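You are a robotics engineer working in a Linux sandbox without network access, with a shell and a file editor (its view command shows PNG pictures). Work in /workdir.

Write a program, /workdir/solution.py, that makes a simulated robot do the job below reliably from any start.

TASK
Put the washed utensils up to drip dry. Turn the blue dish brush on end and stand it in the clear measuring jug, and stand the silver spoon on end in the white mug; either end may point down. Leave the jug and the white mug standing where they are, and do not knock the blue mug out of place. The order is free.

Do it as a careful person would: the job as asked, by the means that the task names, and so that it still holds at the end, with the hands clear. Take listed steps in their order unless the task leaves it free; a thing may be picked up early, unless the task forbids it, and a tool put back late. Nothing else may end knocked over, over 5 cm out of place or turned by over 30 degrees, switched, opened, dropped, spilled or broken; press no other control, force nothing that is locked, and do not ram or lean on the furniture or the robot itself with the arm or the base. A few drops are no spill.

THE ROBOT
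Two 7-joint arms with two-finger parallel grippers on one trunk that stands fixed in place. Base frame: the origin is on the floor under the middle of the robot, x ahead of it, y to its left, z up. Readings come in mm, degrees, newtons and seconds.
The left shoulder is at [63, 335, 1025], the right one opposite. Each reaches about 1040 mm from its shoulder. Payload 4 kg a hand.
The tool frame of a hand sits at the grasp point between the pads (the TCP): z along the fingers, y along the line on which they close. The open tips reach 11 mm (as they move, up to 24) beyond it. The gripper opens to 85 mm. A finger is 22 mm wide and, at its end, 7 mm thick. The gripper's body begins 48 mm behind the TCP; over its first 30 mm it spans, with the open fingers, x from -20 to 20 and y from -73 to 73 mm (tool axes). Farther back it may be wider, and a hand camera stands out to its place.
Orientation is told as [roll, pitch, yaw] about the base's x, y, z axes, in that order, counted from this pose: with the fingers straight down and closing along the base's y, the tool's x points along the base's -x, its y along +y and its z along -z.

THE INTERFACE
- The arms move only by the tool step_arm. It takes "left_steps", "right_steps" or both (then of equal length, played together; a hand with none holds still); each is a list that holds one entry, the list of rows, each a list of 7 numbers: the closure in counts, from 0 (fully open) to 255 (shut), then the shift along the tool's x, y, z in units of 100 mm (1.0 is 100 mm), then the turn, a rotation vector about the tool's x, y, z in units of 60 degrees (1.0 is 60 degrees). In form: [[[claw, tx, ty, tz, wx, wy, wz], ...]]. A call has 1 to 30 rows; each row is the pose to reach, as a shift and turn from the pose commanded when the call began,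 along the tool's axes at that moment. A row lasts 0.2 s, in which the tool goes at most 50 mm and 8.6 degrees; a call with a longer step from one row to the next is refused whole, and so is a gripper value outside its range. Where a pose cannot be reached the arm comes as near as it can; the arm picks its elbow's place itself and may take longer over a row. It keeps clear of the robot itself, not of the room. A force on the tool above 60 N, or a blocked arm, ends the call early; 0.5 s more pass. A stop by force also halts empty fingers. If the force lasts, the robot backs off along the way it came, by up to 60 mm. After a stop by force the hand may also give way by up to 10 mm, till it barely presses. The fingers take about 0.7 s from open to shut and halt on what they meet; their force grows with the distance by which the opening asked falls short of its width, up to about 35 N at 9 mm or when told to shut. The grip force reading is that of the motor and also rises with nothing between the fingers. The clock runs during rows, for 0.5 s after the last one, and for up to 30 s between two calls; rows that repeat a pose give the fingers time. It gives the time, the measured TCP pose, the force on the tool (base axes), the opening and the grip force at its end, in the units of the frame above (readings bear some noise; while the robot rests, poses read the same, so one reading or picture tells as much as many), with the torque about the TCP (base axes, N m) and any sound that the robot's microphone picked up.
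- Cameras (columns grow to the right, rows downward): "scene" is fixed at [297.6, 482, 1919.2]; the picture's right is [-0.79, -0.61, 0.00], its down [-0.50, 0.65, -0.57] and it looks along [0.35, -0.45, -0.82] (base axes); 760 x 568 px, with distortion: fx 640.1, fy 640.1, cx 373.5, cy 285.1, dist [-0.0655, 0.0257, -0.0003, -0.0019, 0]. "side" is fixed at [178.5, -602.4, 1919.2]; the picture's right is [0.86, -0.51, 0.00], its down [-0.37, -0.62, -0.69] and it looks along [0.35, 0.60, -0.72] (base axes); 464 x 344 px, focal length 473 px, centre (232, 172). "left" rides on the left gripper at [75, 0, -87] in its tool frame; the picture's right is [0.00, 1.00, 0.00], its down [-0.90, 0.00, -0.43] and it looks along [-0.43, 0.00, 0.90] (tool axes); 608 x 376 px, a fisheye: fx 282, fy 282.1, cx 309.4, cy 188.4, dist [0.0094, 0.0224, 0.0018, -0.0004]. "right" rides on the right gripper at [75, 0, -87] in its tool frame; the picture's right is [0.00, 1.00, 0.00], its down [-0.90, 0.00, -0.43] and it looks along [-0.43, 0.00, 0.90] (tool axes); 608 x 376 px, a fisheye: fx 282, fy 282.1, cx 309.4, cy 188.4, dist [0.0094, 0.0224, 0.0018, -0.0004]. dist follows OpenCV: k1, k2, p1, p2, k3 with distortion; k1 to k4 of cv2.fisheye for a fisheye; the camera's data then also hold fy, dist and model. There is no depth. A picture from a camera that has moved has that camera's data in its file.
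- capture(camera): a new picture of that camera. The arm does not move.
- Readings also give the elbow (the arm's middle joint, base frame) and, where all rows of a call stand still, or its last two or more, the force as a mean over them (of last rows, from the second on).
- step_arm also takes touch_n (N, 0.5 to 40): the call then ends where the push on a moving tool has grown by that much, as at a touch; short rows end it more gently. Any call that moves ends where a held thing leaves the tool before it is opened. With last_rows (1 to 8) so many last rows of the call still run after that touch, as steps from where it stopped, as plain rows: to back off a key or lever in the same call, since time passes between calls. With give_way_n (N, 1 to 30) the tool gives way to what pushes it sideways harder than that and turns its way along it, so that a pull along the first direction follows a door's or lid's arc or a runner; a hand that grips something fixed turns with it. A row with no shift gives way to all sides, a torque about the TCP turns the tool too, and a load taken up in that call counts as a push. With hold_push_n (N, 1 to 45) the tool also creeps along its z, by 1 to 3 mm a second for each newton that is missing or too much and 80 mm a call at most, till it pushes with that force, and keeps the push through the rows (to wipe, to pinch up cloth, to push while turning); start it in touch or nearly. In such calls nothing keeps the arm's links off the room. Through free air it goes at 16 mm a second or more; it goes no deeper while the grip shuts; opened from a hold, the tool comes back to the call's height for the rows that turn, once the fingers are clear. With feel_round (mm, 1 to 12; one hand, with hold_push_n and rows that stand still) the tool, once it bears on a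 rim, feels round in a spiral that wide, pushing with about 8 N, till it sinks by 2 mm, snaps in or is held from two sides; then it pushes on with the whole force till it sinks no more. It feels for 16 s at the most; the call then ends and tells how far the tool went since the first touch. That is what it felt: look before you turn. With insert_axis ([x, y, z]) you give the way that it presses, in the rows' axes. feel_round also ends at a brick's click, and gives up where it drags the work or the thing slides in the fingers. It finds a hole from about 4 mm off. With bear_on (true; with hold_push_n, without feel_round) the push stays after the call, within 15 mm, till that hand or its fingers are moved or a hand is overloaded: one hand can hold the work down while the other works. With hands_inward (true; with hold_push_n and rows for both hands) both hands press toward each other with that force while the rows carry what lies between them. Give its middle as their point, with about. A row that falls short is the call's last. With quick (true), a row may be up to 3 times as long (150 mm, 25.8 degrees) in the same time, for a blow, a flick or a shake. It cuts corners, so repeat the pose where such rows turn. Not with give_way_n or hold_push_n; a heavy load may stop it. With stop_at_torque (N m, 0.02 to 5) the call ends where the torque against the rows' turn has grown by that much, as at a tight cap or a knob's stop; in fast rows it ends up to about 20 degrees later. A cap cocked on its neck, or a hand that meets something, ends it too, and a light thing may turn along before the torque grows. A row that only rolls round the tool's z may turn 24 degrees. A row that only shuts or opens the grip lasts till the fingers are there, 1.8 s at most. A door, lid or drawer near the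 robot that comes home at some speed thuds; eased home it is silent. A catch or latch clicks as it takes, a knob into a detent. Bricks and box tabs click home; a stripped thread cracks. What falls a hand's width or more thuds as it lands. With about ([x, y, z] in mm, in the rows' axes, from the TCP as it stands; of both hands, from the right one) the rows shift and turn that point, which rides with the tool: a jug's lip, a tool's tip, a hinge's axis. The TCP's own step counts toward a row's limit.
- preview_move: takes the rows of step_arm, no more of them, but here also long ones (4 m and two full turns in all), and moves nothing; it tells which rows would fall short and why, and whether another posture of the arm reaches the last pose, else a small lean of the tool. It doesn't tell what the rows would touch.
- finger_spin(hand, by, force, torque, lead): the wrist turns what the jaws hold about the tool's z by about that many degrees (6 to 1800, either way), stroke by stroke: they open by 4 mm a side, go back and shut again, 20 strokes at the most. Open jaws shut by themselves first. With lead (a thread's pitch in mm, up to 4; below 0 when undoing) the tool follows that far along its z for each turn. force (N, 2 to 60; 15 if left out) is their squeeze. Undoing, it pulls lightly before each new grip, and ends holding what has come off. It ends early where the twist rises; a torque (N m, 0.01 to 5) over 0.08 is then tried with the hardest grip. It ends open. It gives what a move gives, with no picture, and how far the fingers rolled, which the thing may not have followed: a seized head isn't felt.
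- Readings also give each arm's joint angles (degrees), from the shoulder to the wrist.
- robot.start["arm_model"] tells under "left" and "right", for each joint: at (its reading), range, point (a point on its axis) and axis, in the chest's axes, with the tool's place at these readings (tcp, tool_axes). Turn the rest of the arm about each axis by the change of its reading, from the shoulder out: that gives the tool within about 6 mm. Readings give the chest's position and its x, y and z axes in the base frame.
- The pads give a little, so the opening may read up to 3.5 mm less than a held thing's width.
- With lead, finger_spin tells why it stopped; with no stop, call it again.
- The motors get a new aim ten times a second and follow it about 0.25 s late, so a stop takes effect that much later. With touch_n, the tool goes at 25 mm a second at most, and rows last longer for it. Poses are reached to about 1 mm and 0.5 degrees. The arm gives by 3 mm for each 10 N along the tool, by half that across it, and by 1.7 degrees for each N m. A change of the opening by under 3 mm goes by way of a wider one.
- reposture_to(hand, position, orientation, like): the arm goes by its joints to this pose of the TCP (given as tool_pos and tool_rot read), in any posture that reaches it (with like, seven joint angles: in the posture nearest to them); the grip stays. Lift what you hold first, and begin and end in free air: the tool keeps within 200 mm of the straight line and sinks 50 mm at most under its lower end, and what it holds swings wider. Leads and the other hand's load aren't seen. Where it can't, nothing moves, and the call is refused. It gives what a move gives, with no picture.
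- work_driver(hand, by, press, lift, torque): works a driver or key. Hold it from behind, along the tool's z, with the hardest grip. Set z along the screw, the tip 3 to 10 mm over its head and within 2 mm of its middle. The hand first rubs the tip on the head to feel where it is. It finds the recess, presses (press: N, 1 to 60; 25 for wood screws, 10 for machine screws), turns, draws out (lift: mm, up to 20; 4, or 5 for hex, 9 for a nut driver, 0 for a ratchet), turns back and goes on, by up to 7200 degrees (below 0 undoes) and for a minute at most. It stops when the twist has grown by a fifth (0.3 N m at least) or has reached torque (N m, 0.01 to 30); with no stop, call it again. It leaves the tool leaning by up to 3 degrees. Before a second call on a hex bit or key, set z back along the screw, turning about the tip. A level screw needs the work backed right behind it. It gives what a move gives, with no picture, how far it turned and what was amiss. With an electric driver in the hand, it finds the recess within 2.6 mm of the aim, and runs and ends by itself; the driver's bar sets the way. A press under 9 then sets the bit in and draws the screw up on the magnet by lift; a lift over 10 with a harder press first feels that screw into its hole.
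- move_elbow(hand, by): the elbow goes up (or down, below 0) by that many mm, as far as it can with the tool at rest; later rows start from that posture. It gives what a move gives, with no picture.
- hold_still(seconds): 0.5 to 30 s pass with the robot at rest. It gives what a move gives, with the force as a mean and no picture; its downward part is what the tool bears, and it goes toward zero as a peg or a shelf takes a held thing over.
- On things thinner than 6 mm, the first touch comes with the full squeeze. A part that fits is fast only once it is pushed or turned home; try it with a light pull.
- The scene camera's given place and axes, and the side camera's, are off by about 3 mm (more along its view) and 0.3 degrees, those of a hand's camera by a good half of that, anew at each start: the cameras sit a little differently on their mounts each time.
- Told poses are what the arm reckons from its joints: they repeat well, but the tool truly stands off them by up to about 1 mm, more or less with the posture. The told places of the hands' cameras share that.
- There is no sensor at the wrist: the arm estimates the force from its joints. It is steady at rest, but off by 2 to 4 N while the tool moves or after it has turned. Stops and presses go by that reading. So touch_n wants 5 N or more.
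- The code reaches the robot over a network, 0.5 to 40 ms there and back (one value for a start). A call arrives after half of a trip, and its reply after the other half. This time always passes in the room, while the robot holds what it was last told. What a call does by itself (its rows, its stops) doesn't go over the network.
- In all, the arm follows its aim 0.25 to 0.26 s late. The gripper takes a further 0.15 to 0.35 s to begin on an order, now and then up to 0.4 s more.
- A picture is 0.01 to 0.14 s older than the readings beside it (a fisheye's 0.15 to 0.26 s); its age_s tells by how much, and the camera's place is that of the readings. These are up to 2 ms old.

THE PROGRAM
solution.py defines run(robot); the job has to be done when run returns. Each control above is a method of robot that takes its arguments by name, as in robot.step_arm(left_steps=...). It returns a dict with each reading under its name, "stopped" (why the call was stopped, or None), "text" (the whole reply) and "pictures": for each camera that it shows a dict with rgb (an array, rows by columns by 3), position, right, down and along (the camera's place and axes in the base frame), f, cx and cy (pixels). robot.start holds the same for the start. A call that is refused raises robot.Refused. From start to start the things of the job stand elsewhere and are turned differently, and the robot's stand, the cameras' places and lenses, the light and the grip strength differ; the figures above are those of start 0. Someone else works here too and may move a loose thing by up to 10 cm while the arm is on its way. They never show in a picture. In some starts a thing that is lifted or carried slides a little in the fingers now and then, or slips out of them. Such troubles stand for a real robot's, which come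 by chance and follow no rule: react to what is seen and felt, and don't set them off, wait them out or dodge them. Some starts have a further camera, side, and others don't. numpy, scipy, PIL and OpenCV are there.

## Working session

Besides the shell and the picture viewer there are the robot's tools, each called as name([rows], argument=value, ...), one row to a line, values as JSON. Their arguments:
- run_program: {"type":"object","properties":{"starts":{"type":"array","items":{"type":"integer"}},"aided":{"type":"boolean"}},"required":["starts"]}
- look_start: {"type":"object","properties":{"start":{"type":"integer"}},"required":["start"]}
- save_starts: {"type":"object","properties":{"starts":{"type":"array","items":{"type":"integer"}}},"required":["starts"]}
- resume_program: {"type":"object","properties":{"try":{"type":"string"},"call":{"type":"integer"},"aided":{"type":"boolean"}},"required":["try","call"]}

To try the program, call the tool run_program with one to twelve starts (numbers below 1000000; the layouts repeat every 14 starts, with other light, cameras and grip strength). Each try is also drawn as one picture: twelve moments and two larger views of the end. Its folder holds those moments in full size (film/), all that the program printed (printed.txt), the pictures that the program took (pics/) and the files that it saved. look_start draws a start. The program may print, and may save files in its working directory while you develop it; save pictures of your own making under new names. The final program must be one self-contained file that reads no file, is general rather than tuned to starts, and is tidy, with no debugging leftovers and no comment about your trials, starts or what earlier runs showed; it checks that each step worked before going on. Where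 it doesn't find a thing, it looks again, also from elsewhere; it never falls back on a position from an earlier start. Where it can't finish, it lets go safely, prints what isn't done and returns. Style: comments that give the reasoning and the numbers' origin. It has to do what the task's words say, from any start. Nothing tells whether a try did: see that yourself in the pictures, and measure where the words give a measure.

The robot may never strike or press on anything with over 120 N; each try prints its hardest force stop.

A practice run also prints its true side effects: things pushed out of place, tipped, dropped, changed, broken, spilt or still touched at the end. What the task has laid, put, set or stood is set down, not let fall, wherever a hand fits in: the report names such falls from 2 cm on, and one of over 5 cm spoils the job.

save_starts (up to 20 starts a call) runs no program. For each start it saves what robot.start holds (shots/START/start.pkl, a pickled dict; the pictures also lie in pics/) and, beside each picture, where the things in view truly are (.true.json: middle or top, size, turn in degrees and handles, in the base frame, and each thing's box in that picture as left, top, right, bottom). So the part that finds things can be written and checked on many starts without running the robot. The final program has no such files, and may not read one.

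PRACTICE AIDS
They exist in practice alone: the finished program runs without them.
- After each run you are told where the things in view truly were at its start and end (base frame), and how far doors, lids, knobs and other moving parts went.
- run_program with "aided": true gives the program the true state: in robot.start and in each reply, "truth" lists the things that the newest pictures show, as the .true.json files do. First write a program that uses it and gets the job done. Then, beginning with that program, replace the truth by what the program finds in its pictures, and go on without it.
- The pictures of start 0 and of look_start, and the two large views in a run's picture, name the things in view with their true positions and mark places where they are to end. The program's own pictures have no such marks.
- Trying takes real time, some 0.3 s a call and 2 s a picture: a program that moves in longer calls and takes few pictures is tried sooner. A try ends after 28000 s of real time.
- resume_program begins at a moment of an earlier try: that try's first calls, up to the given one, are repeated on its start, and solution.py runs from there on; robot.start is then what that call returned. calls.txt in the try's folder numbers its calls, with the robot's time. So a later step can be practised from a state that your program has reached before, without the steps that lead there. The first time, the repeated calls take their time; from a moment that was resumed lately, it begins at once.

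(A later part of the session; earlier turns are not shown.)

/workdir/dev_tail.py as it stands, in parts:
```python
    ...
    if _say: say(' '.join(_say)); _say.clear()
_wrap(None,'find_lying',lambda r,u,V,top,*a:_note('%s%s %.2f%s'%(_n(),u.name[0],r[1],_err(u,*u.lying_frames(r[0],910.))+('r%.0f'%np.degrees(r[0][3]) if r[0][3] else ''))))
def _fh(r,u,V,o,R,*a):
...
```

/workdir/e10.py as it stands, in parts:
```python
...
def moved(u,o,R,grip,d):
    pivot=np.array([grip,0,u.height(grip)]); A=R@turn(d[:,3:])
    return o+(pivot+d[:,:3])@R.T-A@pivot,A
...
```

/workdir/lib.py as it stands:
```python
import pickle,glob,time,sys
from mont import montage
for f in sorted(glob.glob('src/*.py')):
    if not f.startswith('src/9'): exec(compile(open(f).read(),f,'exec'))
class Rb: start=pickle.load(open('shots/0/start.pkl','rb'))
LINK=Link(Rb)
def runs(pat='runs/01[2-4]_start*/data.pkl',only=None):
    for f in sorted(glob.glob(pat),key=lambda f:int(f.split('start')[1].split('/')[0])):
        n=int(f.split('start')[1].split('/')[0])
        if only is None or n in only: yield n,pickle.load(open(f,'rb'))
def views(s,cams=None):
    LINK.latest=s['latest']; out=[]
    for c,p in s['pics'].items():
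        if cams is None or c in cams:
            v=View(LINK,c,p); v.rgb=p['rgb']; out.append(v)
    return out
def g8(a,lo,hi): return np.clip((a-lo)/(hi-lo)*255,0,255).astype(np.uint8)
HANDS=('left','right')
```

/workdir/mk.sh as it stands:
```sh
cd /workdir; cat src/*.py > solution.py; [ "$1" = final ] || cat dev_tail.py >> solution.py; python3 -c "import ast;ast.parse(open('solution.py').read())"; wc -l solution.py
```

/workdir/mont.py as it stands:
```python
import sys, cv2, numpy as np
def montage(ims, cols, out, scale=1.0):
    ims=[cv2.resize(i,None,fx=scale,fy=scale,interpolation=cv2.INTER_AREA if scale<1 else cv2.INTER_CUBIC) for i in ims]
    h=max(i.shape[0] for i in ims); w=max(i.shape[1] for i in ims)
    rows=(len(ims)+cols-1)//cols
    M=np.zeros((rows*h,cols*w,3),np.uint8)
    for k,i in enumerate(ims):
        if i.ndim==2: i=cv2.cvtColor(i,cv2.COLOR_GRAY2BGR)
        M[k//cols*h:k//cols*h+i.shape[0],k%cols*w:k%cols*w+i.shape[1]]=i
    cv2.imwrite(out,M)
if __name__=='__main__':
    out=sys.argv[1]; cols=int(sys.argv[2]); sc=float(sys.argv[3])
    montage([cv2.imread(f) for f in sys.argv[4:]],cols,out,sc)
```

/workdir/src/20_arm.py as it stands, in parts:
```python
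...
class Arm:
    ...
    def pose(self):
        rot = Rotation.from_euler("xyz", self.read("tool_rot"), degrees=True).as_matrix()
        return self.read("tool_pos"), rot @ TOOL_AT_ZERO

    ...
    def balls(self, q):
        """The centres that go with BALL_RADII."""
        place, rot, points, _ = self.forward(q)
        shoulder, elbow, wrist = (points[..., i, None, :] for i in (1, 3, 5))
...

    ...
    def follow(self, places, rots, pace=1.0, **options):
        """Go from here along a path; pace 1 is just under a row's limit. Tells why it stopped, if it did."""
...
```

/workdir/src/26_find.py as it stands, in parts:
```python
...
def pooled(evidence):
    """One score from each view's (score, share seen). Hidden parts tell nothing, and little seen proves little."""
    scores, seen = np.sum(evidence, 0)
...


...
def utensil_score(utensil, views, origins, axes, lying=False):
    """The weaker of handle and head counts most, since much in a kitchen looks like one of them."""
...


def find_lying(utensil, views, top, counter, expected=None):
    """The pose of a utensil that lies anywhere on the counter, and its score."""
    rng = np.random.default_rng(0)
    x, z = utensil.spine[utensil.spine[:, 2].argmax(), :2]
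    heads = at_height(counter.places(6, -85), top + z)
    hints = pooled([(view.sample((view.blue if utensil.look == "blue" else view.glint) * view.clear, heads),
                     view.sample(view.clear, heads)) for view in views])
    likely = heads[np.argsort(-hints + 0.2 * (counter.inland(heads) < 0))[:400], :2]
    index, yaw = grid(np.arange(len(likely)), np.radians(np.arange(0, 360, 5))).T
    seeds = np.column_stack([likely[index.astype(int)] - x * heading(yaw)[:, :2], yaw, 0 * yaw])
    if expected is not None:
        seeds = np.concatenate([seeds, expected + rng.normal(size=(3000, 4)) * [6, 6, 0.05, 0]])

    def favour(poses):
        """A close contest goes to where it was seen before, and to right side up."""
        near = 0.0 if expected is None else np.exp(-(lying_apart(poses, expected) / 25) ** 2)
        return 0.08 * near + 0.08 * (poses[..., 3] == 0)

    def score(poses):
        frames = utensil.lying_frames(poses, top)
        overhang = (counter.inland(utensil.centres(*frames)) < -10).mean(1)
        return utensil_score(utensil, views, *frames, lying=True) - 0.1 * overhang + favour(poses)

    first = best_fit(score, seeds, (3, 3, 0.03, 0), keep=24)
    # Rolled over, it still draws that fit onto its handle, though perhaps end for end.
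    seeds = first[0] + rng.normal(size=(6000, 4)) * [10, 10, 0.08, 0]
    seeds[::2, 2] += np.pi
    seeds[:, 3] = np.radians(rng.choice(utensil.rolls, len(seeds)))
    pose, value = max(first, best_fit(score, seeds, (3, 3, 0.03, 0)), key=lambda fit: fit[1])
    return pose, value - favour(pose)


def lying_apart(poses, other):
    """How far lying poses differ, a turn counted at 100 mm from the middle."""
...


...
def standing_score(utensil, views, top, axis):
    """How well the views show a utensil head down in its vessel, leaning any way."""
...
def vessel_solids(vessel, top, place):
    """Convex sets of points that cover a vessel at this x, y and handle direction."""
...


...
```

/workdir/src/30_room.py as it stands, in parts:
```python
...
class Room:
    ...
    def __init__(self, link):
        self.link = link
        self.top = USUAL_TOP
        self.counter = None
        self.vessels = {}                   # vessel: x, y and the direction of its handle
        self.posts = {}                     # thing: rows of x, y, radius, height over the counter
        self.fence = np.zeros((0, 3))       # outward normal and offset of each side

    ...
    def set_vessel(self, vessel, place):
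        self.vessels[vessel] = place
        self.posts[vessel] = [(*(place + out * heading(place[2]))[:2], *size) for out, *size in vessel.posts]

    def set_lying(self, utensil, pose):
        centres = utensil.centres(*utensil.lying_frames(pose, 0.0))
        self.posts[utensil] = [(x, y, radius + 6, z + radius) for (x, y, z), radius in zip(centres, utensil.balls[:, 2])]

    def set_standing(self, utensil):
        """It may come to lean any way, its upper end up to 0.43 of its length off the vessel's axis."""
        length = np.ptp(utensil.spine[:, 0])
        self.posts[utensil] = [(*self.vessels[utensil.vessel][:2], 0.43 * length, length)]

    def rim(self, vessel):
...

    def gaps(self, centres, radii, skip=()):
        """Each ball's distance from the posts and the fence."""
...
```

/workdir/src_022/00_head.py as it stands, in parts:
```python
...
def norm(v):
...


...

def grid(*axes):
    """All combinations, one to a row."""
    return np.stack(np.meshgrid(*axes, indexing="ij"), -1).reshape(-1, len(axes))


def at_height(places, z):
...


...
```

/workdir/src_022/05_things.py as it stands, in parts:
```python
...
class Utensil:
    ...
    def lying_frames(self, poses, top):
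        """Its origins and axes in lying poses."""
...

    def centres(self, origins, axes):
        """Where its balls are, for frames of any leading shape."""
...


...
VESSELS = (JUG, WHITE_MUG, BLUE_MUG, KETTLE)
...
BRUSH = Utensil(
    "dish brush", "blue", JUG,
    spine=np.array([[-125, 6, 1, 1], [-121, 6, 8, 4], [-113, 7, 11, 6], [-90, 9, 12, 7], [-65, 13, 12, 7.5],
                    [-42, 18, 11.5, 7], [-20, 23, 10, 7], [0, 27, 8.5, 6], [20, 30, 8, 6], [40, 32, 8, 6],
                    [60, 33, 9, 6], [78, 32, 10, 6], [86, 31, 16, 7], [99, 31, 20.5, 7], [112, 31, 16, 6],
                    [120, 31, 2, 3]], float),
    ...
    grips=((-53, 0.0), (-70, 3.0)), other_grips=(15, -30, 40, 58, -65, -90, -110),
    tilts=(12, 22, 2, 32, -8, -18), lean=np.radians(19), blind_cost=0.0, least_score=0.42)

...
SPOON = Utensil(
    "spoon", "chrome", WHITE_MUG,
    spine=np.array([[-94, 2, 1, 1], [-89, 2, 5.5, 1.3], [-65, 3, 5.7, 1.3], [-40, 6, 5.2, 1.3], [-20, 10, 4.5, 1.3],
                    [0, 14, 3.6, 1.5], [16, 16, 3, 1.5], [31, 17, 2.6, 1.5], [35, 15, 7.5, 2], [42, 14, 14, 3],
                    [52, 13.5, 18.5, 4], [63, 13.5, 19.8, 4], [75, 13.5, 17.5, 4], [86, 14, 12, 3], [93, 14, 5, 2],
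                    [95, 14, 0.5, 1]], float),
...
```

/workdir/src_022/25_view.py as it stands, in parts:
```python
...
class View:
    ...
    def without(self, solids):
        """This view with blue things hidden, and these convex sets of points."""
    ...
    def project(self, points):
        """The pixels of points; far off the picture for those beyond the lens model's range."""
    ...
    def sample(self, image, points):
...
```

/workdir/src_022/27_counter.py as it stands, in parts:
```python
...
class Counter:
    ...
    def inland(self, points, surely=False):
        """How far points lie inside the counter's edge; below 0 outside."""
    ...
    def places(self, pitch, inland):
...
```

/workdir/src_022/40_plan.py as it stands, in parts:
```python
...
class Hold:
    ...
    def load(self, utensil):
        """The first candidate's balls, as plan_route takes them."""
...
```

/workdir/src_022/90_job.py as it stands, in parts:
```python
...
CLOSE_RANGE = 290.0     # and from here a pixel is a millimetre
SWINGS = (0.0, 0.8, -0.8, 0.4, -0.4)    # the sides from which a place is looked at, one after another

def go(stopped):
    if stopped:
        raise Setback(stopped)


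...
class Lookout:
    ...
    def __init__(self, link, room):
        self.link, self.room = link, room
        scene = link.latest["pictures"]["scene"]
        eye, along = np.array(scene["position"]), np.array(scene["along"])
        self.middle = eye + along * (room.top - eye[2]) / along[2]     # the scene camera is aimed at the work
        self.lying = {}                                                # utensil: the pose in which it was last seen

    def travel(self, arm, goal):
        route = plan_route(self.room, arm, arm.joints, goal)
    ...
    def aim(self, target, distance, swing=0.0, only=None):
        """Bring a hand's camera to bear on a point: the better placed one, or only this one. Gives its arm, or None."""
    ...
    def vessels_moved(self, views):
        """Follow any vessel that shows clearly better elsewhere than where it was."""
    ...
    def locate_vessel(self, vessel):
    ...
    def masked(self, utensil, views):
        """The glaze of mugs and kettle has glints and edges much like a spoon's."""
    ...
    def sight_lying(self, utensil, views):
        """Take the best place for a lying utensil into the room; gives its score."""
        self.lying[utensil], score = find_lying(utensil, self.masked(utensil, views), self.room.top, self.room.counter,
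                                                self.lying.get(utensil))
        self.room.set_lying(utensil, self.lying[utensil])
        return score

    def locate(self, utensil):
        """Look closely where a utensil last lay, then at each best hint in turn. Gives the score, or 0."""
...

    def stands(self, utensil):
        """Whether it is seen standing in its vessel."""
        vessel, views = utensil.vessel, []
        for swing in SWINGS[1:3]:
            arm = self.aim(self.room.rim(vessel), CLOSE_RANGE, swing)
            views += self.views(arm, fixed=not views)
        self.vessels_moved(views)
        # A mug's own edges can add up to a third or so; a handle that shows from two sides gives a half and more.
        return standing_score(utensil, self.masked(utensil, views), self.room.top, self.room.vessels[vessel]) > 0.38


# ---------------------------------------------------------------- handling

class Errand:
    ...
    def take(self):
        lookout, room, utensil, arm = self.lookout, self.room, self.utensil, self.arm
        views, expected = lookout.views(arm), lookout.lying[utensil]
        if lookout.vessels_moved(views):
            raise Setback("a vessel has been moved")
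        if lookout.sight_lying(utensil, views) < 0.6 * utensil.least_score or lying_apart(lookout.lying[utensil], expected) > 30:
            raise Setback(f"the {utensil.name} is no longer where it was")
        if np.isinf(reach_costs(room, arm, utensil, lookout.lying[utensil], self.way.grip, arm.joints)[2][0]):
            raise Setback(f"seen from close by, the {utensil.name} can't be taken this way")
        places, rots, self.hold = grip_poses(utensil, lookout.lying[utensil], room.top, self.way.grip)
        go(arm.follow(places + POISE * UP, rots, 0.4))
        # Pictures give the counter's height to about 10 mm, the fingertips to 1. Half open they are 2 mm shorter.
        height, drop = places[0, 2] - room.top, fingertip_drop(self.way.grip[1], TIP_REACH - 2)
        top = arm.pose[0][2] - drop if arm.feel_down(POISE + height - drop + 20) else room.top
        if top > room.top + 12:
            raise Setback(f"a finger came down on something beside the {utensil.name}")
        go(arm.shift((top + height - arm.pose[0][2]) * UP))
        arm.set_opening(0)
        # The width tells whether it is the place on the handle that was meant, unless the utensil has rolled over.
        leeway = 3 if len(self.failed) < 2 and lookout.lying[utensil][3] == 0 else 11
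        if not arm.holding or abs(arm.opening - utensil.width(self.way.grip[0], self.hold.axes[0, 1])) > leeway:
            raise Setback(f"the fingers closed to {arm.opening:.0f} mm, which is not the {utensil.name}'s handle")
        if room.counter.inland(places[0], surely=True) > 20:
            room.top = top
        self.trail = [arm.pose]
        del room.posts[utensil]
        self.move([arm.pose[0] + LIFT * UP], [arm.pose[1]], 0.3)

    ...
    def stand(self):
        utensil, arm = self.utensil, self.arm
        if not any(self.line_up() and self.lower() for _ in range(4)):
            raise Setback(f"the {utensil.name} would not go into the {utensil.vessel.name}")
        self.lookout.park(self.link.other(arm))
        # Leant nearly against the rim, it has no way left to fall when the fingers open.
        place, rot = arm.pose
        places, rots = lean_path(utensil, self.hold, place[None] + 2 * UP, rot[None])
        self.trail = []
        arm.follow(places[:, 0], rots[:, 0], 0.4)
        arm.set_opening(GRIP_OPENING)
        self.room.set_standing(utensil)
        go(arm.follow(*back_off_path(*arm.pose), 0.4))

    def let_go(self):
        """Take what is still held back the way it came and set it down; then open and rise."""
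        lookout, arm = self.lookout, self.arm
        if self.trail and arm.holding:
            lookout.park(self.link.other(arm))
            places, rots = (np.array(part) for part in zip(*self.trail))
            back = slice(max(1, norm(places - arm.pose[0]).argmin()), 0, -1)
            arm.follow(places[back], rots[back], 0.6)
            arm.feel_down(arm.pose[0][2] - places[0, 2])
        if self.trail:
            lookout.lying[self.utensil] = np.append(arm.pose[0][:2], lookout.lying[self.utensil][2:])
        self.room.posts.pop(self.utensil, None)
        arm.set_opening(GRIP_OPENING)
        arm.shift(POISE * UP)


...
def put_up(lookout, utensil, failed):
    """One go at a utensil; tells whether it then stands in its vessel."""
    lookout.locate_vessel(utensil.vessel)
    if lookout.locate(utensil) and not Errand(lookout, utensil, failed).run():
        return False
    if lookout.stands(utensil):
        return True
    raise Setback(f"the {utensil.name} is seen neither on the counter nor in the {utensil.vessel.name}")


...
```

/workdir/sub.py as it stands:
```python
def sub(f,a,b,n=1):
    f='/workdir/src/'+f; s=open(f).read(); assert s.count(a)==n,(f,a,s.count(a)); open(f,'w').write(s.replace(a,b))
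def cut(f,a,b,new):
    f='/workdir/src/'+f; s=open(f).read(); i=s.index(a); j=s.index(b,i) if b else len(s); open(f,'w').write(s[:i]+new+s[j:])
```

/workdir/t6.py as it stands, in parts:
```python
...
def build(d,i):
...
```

View /workdir/v/a.png

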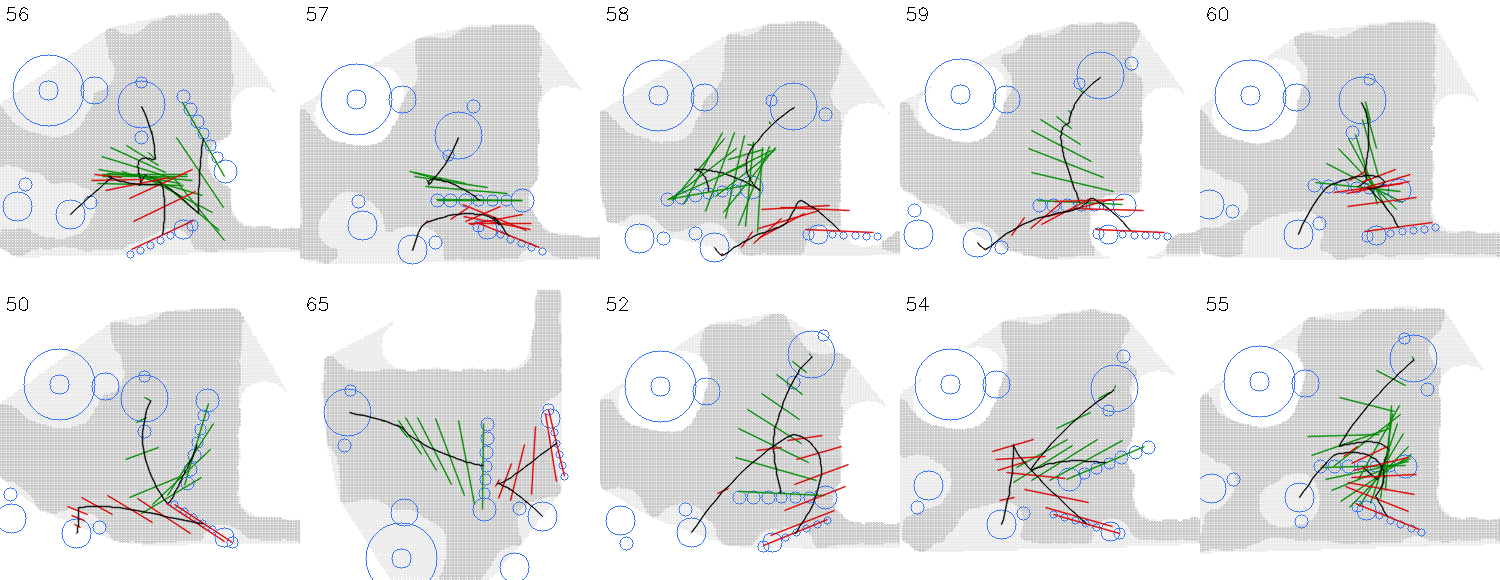

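```bash
cd /workdir && cat > e31.py <<'EOF'
from lib import *
from t6 import build
for f in sys.argv[1:]:
    d=pickle.load(open('runs/%s/data.pkl'%f,'rb')); room,L=build(d,min(i for i,s in enumerate(d) if s['tag']=='take'))
    last=d[-1]
    VS={v.name:v for v in VESSELS}
    for n,p in last['vessels'].items(): room.set_vessel(VS[n],p)
    idx=[i for i,s in enumerate(d) if s['tag']=='stands'][-4:]
    out=f
    for i in idx[::2]:
        V=views(d[i])
        solids=[s for v,p in room.vessels.items() if v.look!='clear' for s in vessel_solids(v,910,p)]
        for u in (BRUSH,SPOON):
            VV=V if u is BRUSH else [v.without(solids) for v in V]
            p,s=find_lying(u,VV,910,room.counter); c=u.centres(*u.lying_frames(p,910))
            out+=' | %s %.2f gap%.0f'%(u.name[0],s,room.gaps(c,u.balls[:,2],(BRUSH,SPOON)).min())
    print(out,flush=True)
EOF
export OMP_NUM_THREADS=1; (python3 e31.py 022_start56 022_start57 022_start58 022_start59 022_start60 022_start53 > v/o1 2>&1 & python3 e31.py 021_start50 022_start65 021_start52 021_start54 021_start55 021_start51 > v/o2 2>&1; wait); cat v/o1 v/o2; cat runs/022_start5[36]/printed.txt
```

```text
022_start56 | d 0.33 gap-55 | s 0.29 gap-22 | d 0.24 gap-96 | s 0.29 gap-19
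022_start57 | d 0.30 gap-82 | s 0.27 gap-89 | d 0.23 gap-79 | s 0.37 gap-175
022_start58 | d 0.33 gap-83 | s 0.33 gap-202 | d 0.38 gap-68 | s 0.45 gap-65
022_start59 | d 0.28 gap-64 | s 0.38 gap-20 | d 0.37 gap-49 | s 0.39 gap-19
022_start60 | d 0.42 gap-96 | s 0.17 gap78 | d 0.38 gap-83 | s 0.38 gap-92
022_start53 | d 0.24 gap-46 | s 0.39 gap-98 | d 0.24 gap-79 | s 0.33 gap-96
021_start50 | d 0.19 gap-46 | s 0.47 gap172 | d 0.19 gap-46 | s 0.37 gap-58
022_start65 | d 0.39 gap-140 | s 0.41 gap-52 | d 0.25 gap-144 | s 0.38 gap28
021_start52 | d 0.24 gap-79 | s 0.37 gap143 | d 0.24 gap-79 | s 0.35 gap-66
021_start54 | d 0.34 gap-104 | s 0.48 gap57 | d 0.34 gap-105 | s 0.41 gap-61
021_start55 | d 0.22 gap-75 | s 0.44 gap101 | d 0.21 gap-76 | s 0.42 gap-66
021_start51 | d 0.23 gap-110 | s 0.34 gap-8 | d 0.23 gap-110 | s 0.36 gap-7
   #4d 0.55e3 #4s 0.51e2 top910 #6d 0.73e3 WAY 3.1l x-53 t22 s-1 #7d 0.72e5 touch-19 top909.8 w23.7 STOP stopped in row 1 (left hand): the held thing left the tool;  t102
Setback: the dish brush slipped out of the fingers
   #9d 0.74e4 WAY 4.1l x-53 t22 s-1 #10d 0.73e6 touch-19 top910.0 w25.2 STOP stopped in row 1 (left hand): the held thing left the tool;  t145
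Setback: the dish brush slipped out of the fingers
   #12d 0.74e5 WAY 5.0l x-70 t12 s-1 #13d 0.81e6 touch-20 top910.1 w24.8 #14held4 0.68e3 d10/13 sl0 touch-21 #17std 0.88 t235
   NEG #19sts 0.32 #21s 0.46e2 WAY 4.1l x-26 t30 s1 #22s 0.55e2 touch-20 top910.1 w9.9 #23held1 0.72e1 d7/3 sl0 touch-17 #26sts 0.65 t334
Done: the dish brush is standing in the measuring jug.
Done: the spoon is standing in the white mug.
   #28std 0.88
   #4 vessel err blue mug [5. 7.]
   #5 vessel err measuring jug [7. 2.]
   #4d 0.76e6 #4s 0.50e4 top908 #6d 0.58e5 WAY 10.5r x15 t-15 s-1 RELAY k0 #7d 0.52e2 t92
Setback: the dish brush is no longer where it was
   #8 vessel err measuring jug [8. 2.]
   #9d 0.48e3 WAY 12.0r x15 t-30 s-1 RELAY k0 #10d 0.47e2 touch-23 top909.4 w18.7 STOP stopped in row 7 (right hand): the held thing left the tool; t141
Setback: the dish brush slipped out of the fingers
   #11 no measuring jug
   #13d 0.55e2 WAY 13.5r x15 t-30 s-1 RELAY k0 #14d 0.58e1 touch-20 top909.5 w18.7 STOP stopped in row 9 (right hand): the held thing left the tool; STOP the arm fell short t192
Setback: the dish brush slipped out of the fingers
   NEG #16sts 0.12 #18s 0.42e3 WAY 2.8l x-26 t12 s1 #19s 0.39e4 touch-21 top909.5 w9.6 #20held1 0.76e3 d4/2 sl-0 touch-20 #23sts 0.61 t284
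   #25d 0.47e8r-140 WAY 13.5r x-30 t45 s1 RELAY k0 #26d 0.54e6r-140 touch-20 top909.0 w25.2 free-1 t332
   #28d 0.51e4r-140 WAY 3.1r x-53 t22 s-1 #29d 0.47e4r-140 touch-21 top909.4 w25.2 #30held4 0.55e5 d16/35 sl-0 touch-20 #33std 0.76 t420
Done: the dish brush is standing in the measuring jug.
Done: the spoon is standing in the white mug.
   #35sts 0.60
```

```bash
cd /workdir && cat > e32.py <<'EOF'
from lib import *
from t6 import build
ims=[]
for f,k in (('021_start50',0),('021_start52',0),('021_start54',0),('021_start55',0),('022_start58',1),('022_start65',1)):
    d=pickle.load(open('runs/%s/data.pkl'%f,'rb')); room,L=build(d,min(i for i,s in enumerate(d) if s['tag']=='take'))
    VS={v.name:v for v in VESSELS}
    for n,p in d[-1]['vessels'].items(): room.set_vessel(VS[n],p)
    i=[i for i,s in enumerate(d) if s['tag']=='stands'][-4:][::2][k]
    V=views(d[i]); solids=[s for v,p in room.vessels.items() if v.look!='clear' for s in vessel_solids(v,910,p)]
    p,s=find_lying(SPOON,[v.without(solids) for v in V],910,room.counter); c=SPOON.centres(*SPOON.lying_frames(p,910))
    print(f,[v.camera for v in V],p.round(1),s,room.counter.inland(c))
    for v in V[:2]:
        im=np.ascontiguousarray(v.rgb[...,::-1]); px=v.project(c)
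        for q in px: cv2.circle(im,tuple(int(x) for x in q),3,(0,0,255),1)
        m=px.mean(0).astype(int); im=cv2.copyMakeBorder(im,*[400]*4,0); m=np.clip(m,-200,900)+400
        ims.append(cv2.resize(im[m[1]-90:m[1]+90,m[0]-110:m[0]+110],None,fx=1.1,fy=1.1))
montage(ims,6,'v/a.png')
EOF
python3 e32.py
```

```text
021_start50 ['left', 'scene', 'side'] [ 533.  -122.2    4.1    0. ] 0.46702899078073207 [96.       79.968994 62.       48.       32.       12.       -2.      ]
021_start52 ['left', 'scene', 'side'] [521.  -49.2   2.    0. ] 0.3679067137616572 [30.756596 58.       48.       36.       26.       12.        4.      ]
021_start54 ['right', 'scene', 'side'] [537.4 -92.6   4.4   0. ] 0.4803148603220197 [84.     76.     66.     58.     48.3938 38.     32.    ]
021_start55 ['right', 'scene', 'side'] [546.  -38.9   1.2   0. ] 0.4392618672104605 [ 34.  46.  56.  70.  80.  96. 106.]
022_start58 ['right', 'scene', 'side'] [994.2 140.3   5.6   0. ] 0.4495462187817291 [ 14.387599   4.        -8.3938   -17.5752   -29.981396 -42.344193
 -50.33179 ]
022_start65 ['left', 'scene', 'side'] [818.5 577.2   1.7   0. ] 0.3838758164054088 [-15.9814   -10.        -8.        -4.         6.        27.568996
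  46.39379 ]
```

View /workdir/v/a.png

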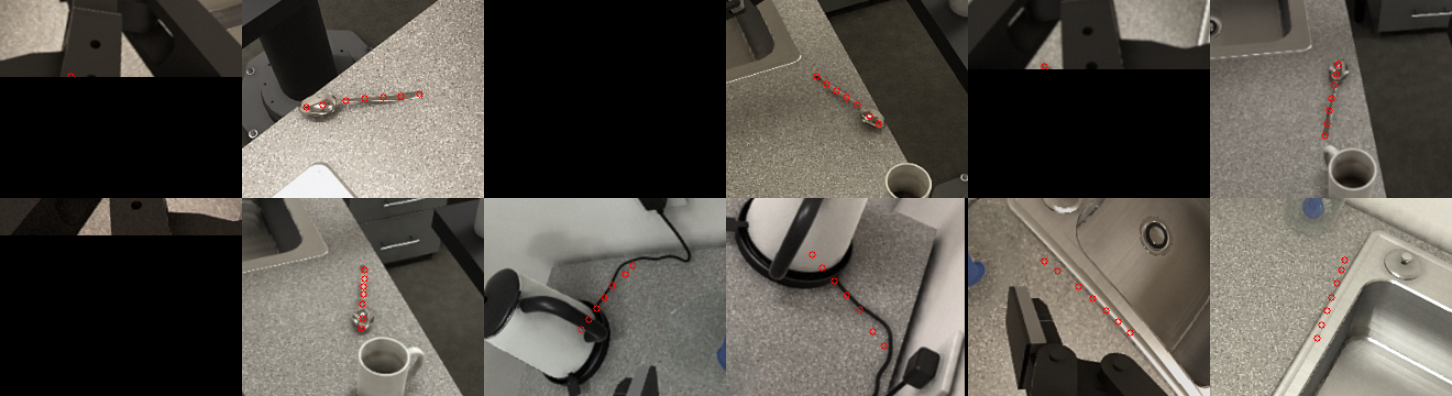

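```bash
cd /workdir && cat > ed.py <<'EOF'
from sub import *
cut('26_find.py','def find_lying','    seeds = np.column_stack([likely','''def find_lying(utensil, views, room, expected=None, duds=()):
    """The pose of a utensil that lies anywhere on the counter, and its score.

    expected is where it was last seen; at duds the fingers closed on nothing.
    """
    rng, top, counter = np.random.default_rng(0), room.top, room.counter
    x, z = utensil.spine[utensil.spine[:, 2].argmax(), :2]
    heads = at_height(counter.places(6, -85), top + z)
    hints = pooled([(view.sample((view.blue if utensil.look == "blue" else view.glint) * view.clear, heads),
                     view.sample(view.clear, heads)) for view in views])
    likely = heads[np.argsort(-hints + 0.2 * (counter.inland(heads) < 0))[:400], :2]
    index, yaw = grid(np.arange(len(likely)), np.radians(np.arange(0, 360, 5))).T
''')
cut('26_find.py','    def favour(poses)','    first = best_fit','''    def favour(poses):
        """A close contest goes to right side up, to where it was, and to as far as it may have been moved."""
        bonus = 0.08 * (poses[..., 3] == 0) - 0.12 * sum(bell(lying_apart(poses, dud), 25) for dud in duds)
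        if expected is None:
            return bonus
        return bonus + 0.08 * (bell(lying_apart(poses, expected), 25) + bell(norm(poses[..., :2] - expected[:2]), 250))

    def score(poses):
        frames = utensil.lying_frames(poses, top)
        centres = utensil.centres(*frames)
        amiss = 0.1 * (counter.inland(centres) < -10)
        for vessel, place in room.vessels.items():
            amiss += 0.4 * (norm(centres[..., :2] - place[:2]) < vessel.foot_radius - 5)
        return utensil_score(utensil, views, *frames, lying=True) - amiss.mean(1) + favour(poses)

''')
sub('00_head.py','''def grid(*axes):''','''def bell(distance, width):
    return np.exp(-(distance / width) ** 2)


def grid(*axes):''')
sub('05_things.py','blind_cost=0.0, least_score=0.42','blind_cost=0.0, least_score=0.37')
sub('90_job.py','''        self.lying = {}                                                # utensil: the pose in which it was last seen
''','''        self.lying = {}                         # utensil: the pose in which it was last seen
        self.duds = {BRUSH: [], SPOON: []}      # poses at which the fingers closed on nothing
''')
sub('90_job.py','''        self.lying[utensil], score = find_lying(utensil, self.masked(utensil, views), self.room.top, self.room.counter,
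                                                self.lying.get(utensil))
''','''        views, expected = self.masked(utensil, views), self.lying.get(utensil)
        self.lying[utensil], score = find_lying(utensil, views, self.room, expected, self.duds[utensil])
''')
sub('90_job.py','''        # The width tells whether''','''        if not arm.holding:
            lookout.duds[utensil].append(lookout.lying[utensil])
        # The width tells whether''')
sub('90_job.py','''    lookout.locate_vessel(utensil.vessel)
    if lookout.locate(utensil) and''','''    lookout.locate_vessel(utensil.vessel)
    # One that slipped over its vessel may have dropped straight in.
    lost_over_it = norm(lookout.lying[utensil][:2] - lookout.room.rim(utensil.vessel)[:2]) < 80
    if failed and lost_over_it and lookout.stands(utensil):
        return True
    if lookout.locate(utensil) and''')
EOF
python3 ed.py
sed -i "s/lambda r,u,V,top,\*a:_note/lambda r,u,V,*a:_note/" dev_tail.py
sed -i "s/find_lying(u,VV,910,room.counter)/find_lying(u,VV,room)/" e31.py
export OMP_NUM_THREADS=1; (python3 e31.py 022_start56 022_start57 022_start58  > v/o1 2>&1 & python3 e31.py 022_start59 022_start60 022_start53 022_start65 > v/o2 2>&1; wait); cat v/o1 v/o2; sh mk.sh
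```

```text
022_start56 | d 0.33 gap-54 | s 0.29 gap-22 | d 0.24 gap-96 | s 0.29 gap-19
022_start57 | d 0.20 gap-81 | s 0.27 gap-89 | d 0.16 gap-14 | s 0.37 gap-175
022_start58 | d 0.31 gap-86 | s 0.33 gap-202 | d 0.33 gap-67 | s 0.39 gap-75
022_start59 | d 0.32 gap-64 | s 0.38 gap-20 | d 0.37 gap-64 | s 0.39 gap-19
022_start60 | d 0.42 gap-96 | s 0.17 gap78 | d 0.21 gap-78 | s 0.38 gap-92
022_start53 | d 0.19 gap-46 | s 0.39 gap-98 | d 0.17 gap-78 | s 0.33 gap-96
022_start65 | d 0.31 gap-149 | s 0.36 gap-32 | d 0.17 gap-149 | s 0.38 gap27
1722 solution.py
```

```bash
cd /workdir && cat > ed.py <<'EOF'
from sub import *
cut('90_job.py','    def stands(self','# ---------------------------------------------------------------- handling','''    def left_at(self, utensil, place):
        self.lying[utensil] = np.append(place[:2], self.lying[utensil][2:])

    def stands(self, utensil):
        """Whether it is seen standing in its vessel, from two sides or, if those don't show it, from up to four."""
        vessel, views = utensil.vessel, []
        for count, swing in enumerate(SWINGS[1:]):
            views += self.views(self.aim(self.room.rim(vessel), CLOSE_RANGE, swing), fixed=not views)
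            if count:
                self.vessels_moved(views)
                score = standing_score(utensil, self.masked(utensil, views), self.room.top, self.room.vessels[vessel])
                if score > STANDING_SCORE:
                    self.room.set_standing(utensil)
                    return True
        return False


''')
sub('90_job.py','''

def go(stopped):''','''STANDING_SCORE = 0.38   # an empty mug's own edges can add up to a third; a handle in it gives about a half


def go(stopped):''')
sub('90_job.py','''            lookout.lying[self.utensil] = np.append(arm.pose[0][:2], lookout.lying[self.utensil][2:])
''','''            lookout.left_at(self.utensil, arm.pose[0])
''')
sub('90_job.py','''        self.room.set_standing(utensil)
        go(arm.follow(*back_off''','''        self.room.set_standing(utensil)
        self.lookout.left_at(utensil, place)
        go(arm.follow(*back_off''')
cut('90_job.py','    # One that slipped over its','    if lookout.locate(utensil) and','''    # One that left the hand over its vessel may be in it already.
    left_over_it = norm(lookout.lying[utensil][:2] - lookout.room.rim(utensil.vessel)[:2]) < 80
    if left_over_it and lookout.stands(utensil):
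        return True
''')
EOF
python3 ed.py; sed -n 1,12p src/90_job.py; sh mk.sh
```

```text
# ---------------------------------------------------------------- looking round

SURVEY_RANGE = 470.0    # from here a hand's camera takes in the whole counter
CLOSE_RANGE = 290.0     # and from here a pixel is a millimetre
SWINGS = (0.0, 0.8, -0.8, 0.4, -0.4)    # the sides from which a place is looked at, one after another
STANDING_SCORE = 0.38   # an empty mug's own edges can add up to a third; a handle in it gives about a half


def go(stopped):
    if stopped:
        raise Setback(stopped)

1730 solution.py
```

```bash
cd /workdir && cat > ed.py <<'EOF'
from sub import *
sub('30_room.py','''        self.fence = np.zeros((0, 3))       # outward''','''        self.standing = set()               # utensils that go with their vessel, should it be moved
        self.fence = np.zeros((0, 3))       # outward''')
sub('30_room.py','''for out, *size in vessel.posts]
''','''for out, *size in vessel.posts]
        for utensil in self.standing:
            self.set_standing(utensil)
''')
sub('30_room.py','''    def set_lying(self, utensil, pose):
''','''    def set_lying(self, utensil, pose):
        self.standing.discard(utensil)
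''')
sub('30_room.py','''        length = np.ptp(utensil.spine[:, 0])
''','''        self.standing.add(utensil)
        length = np.ptp(utensil.spine[:, 0])
''')
EOF
python3 ed.py; sh mk.sh
```

```text
1735 solution.py
```

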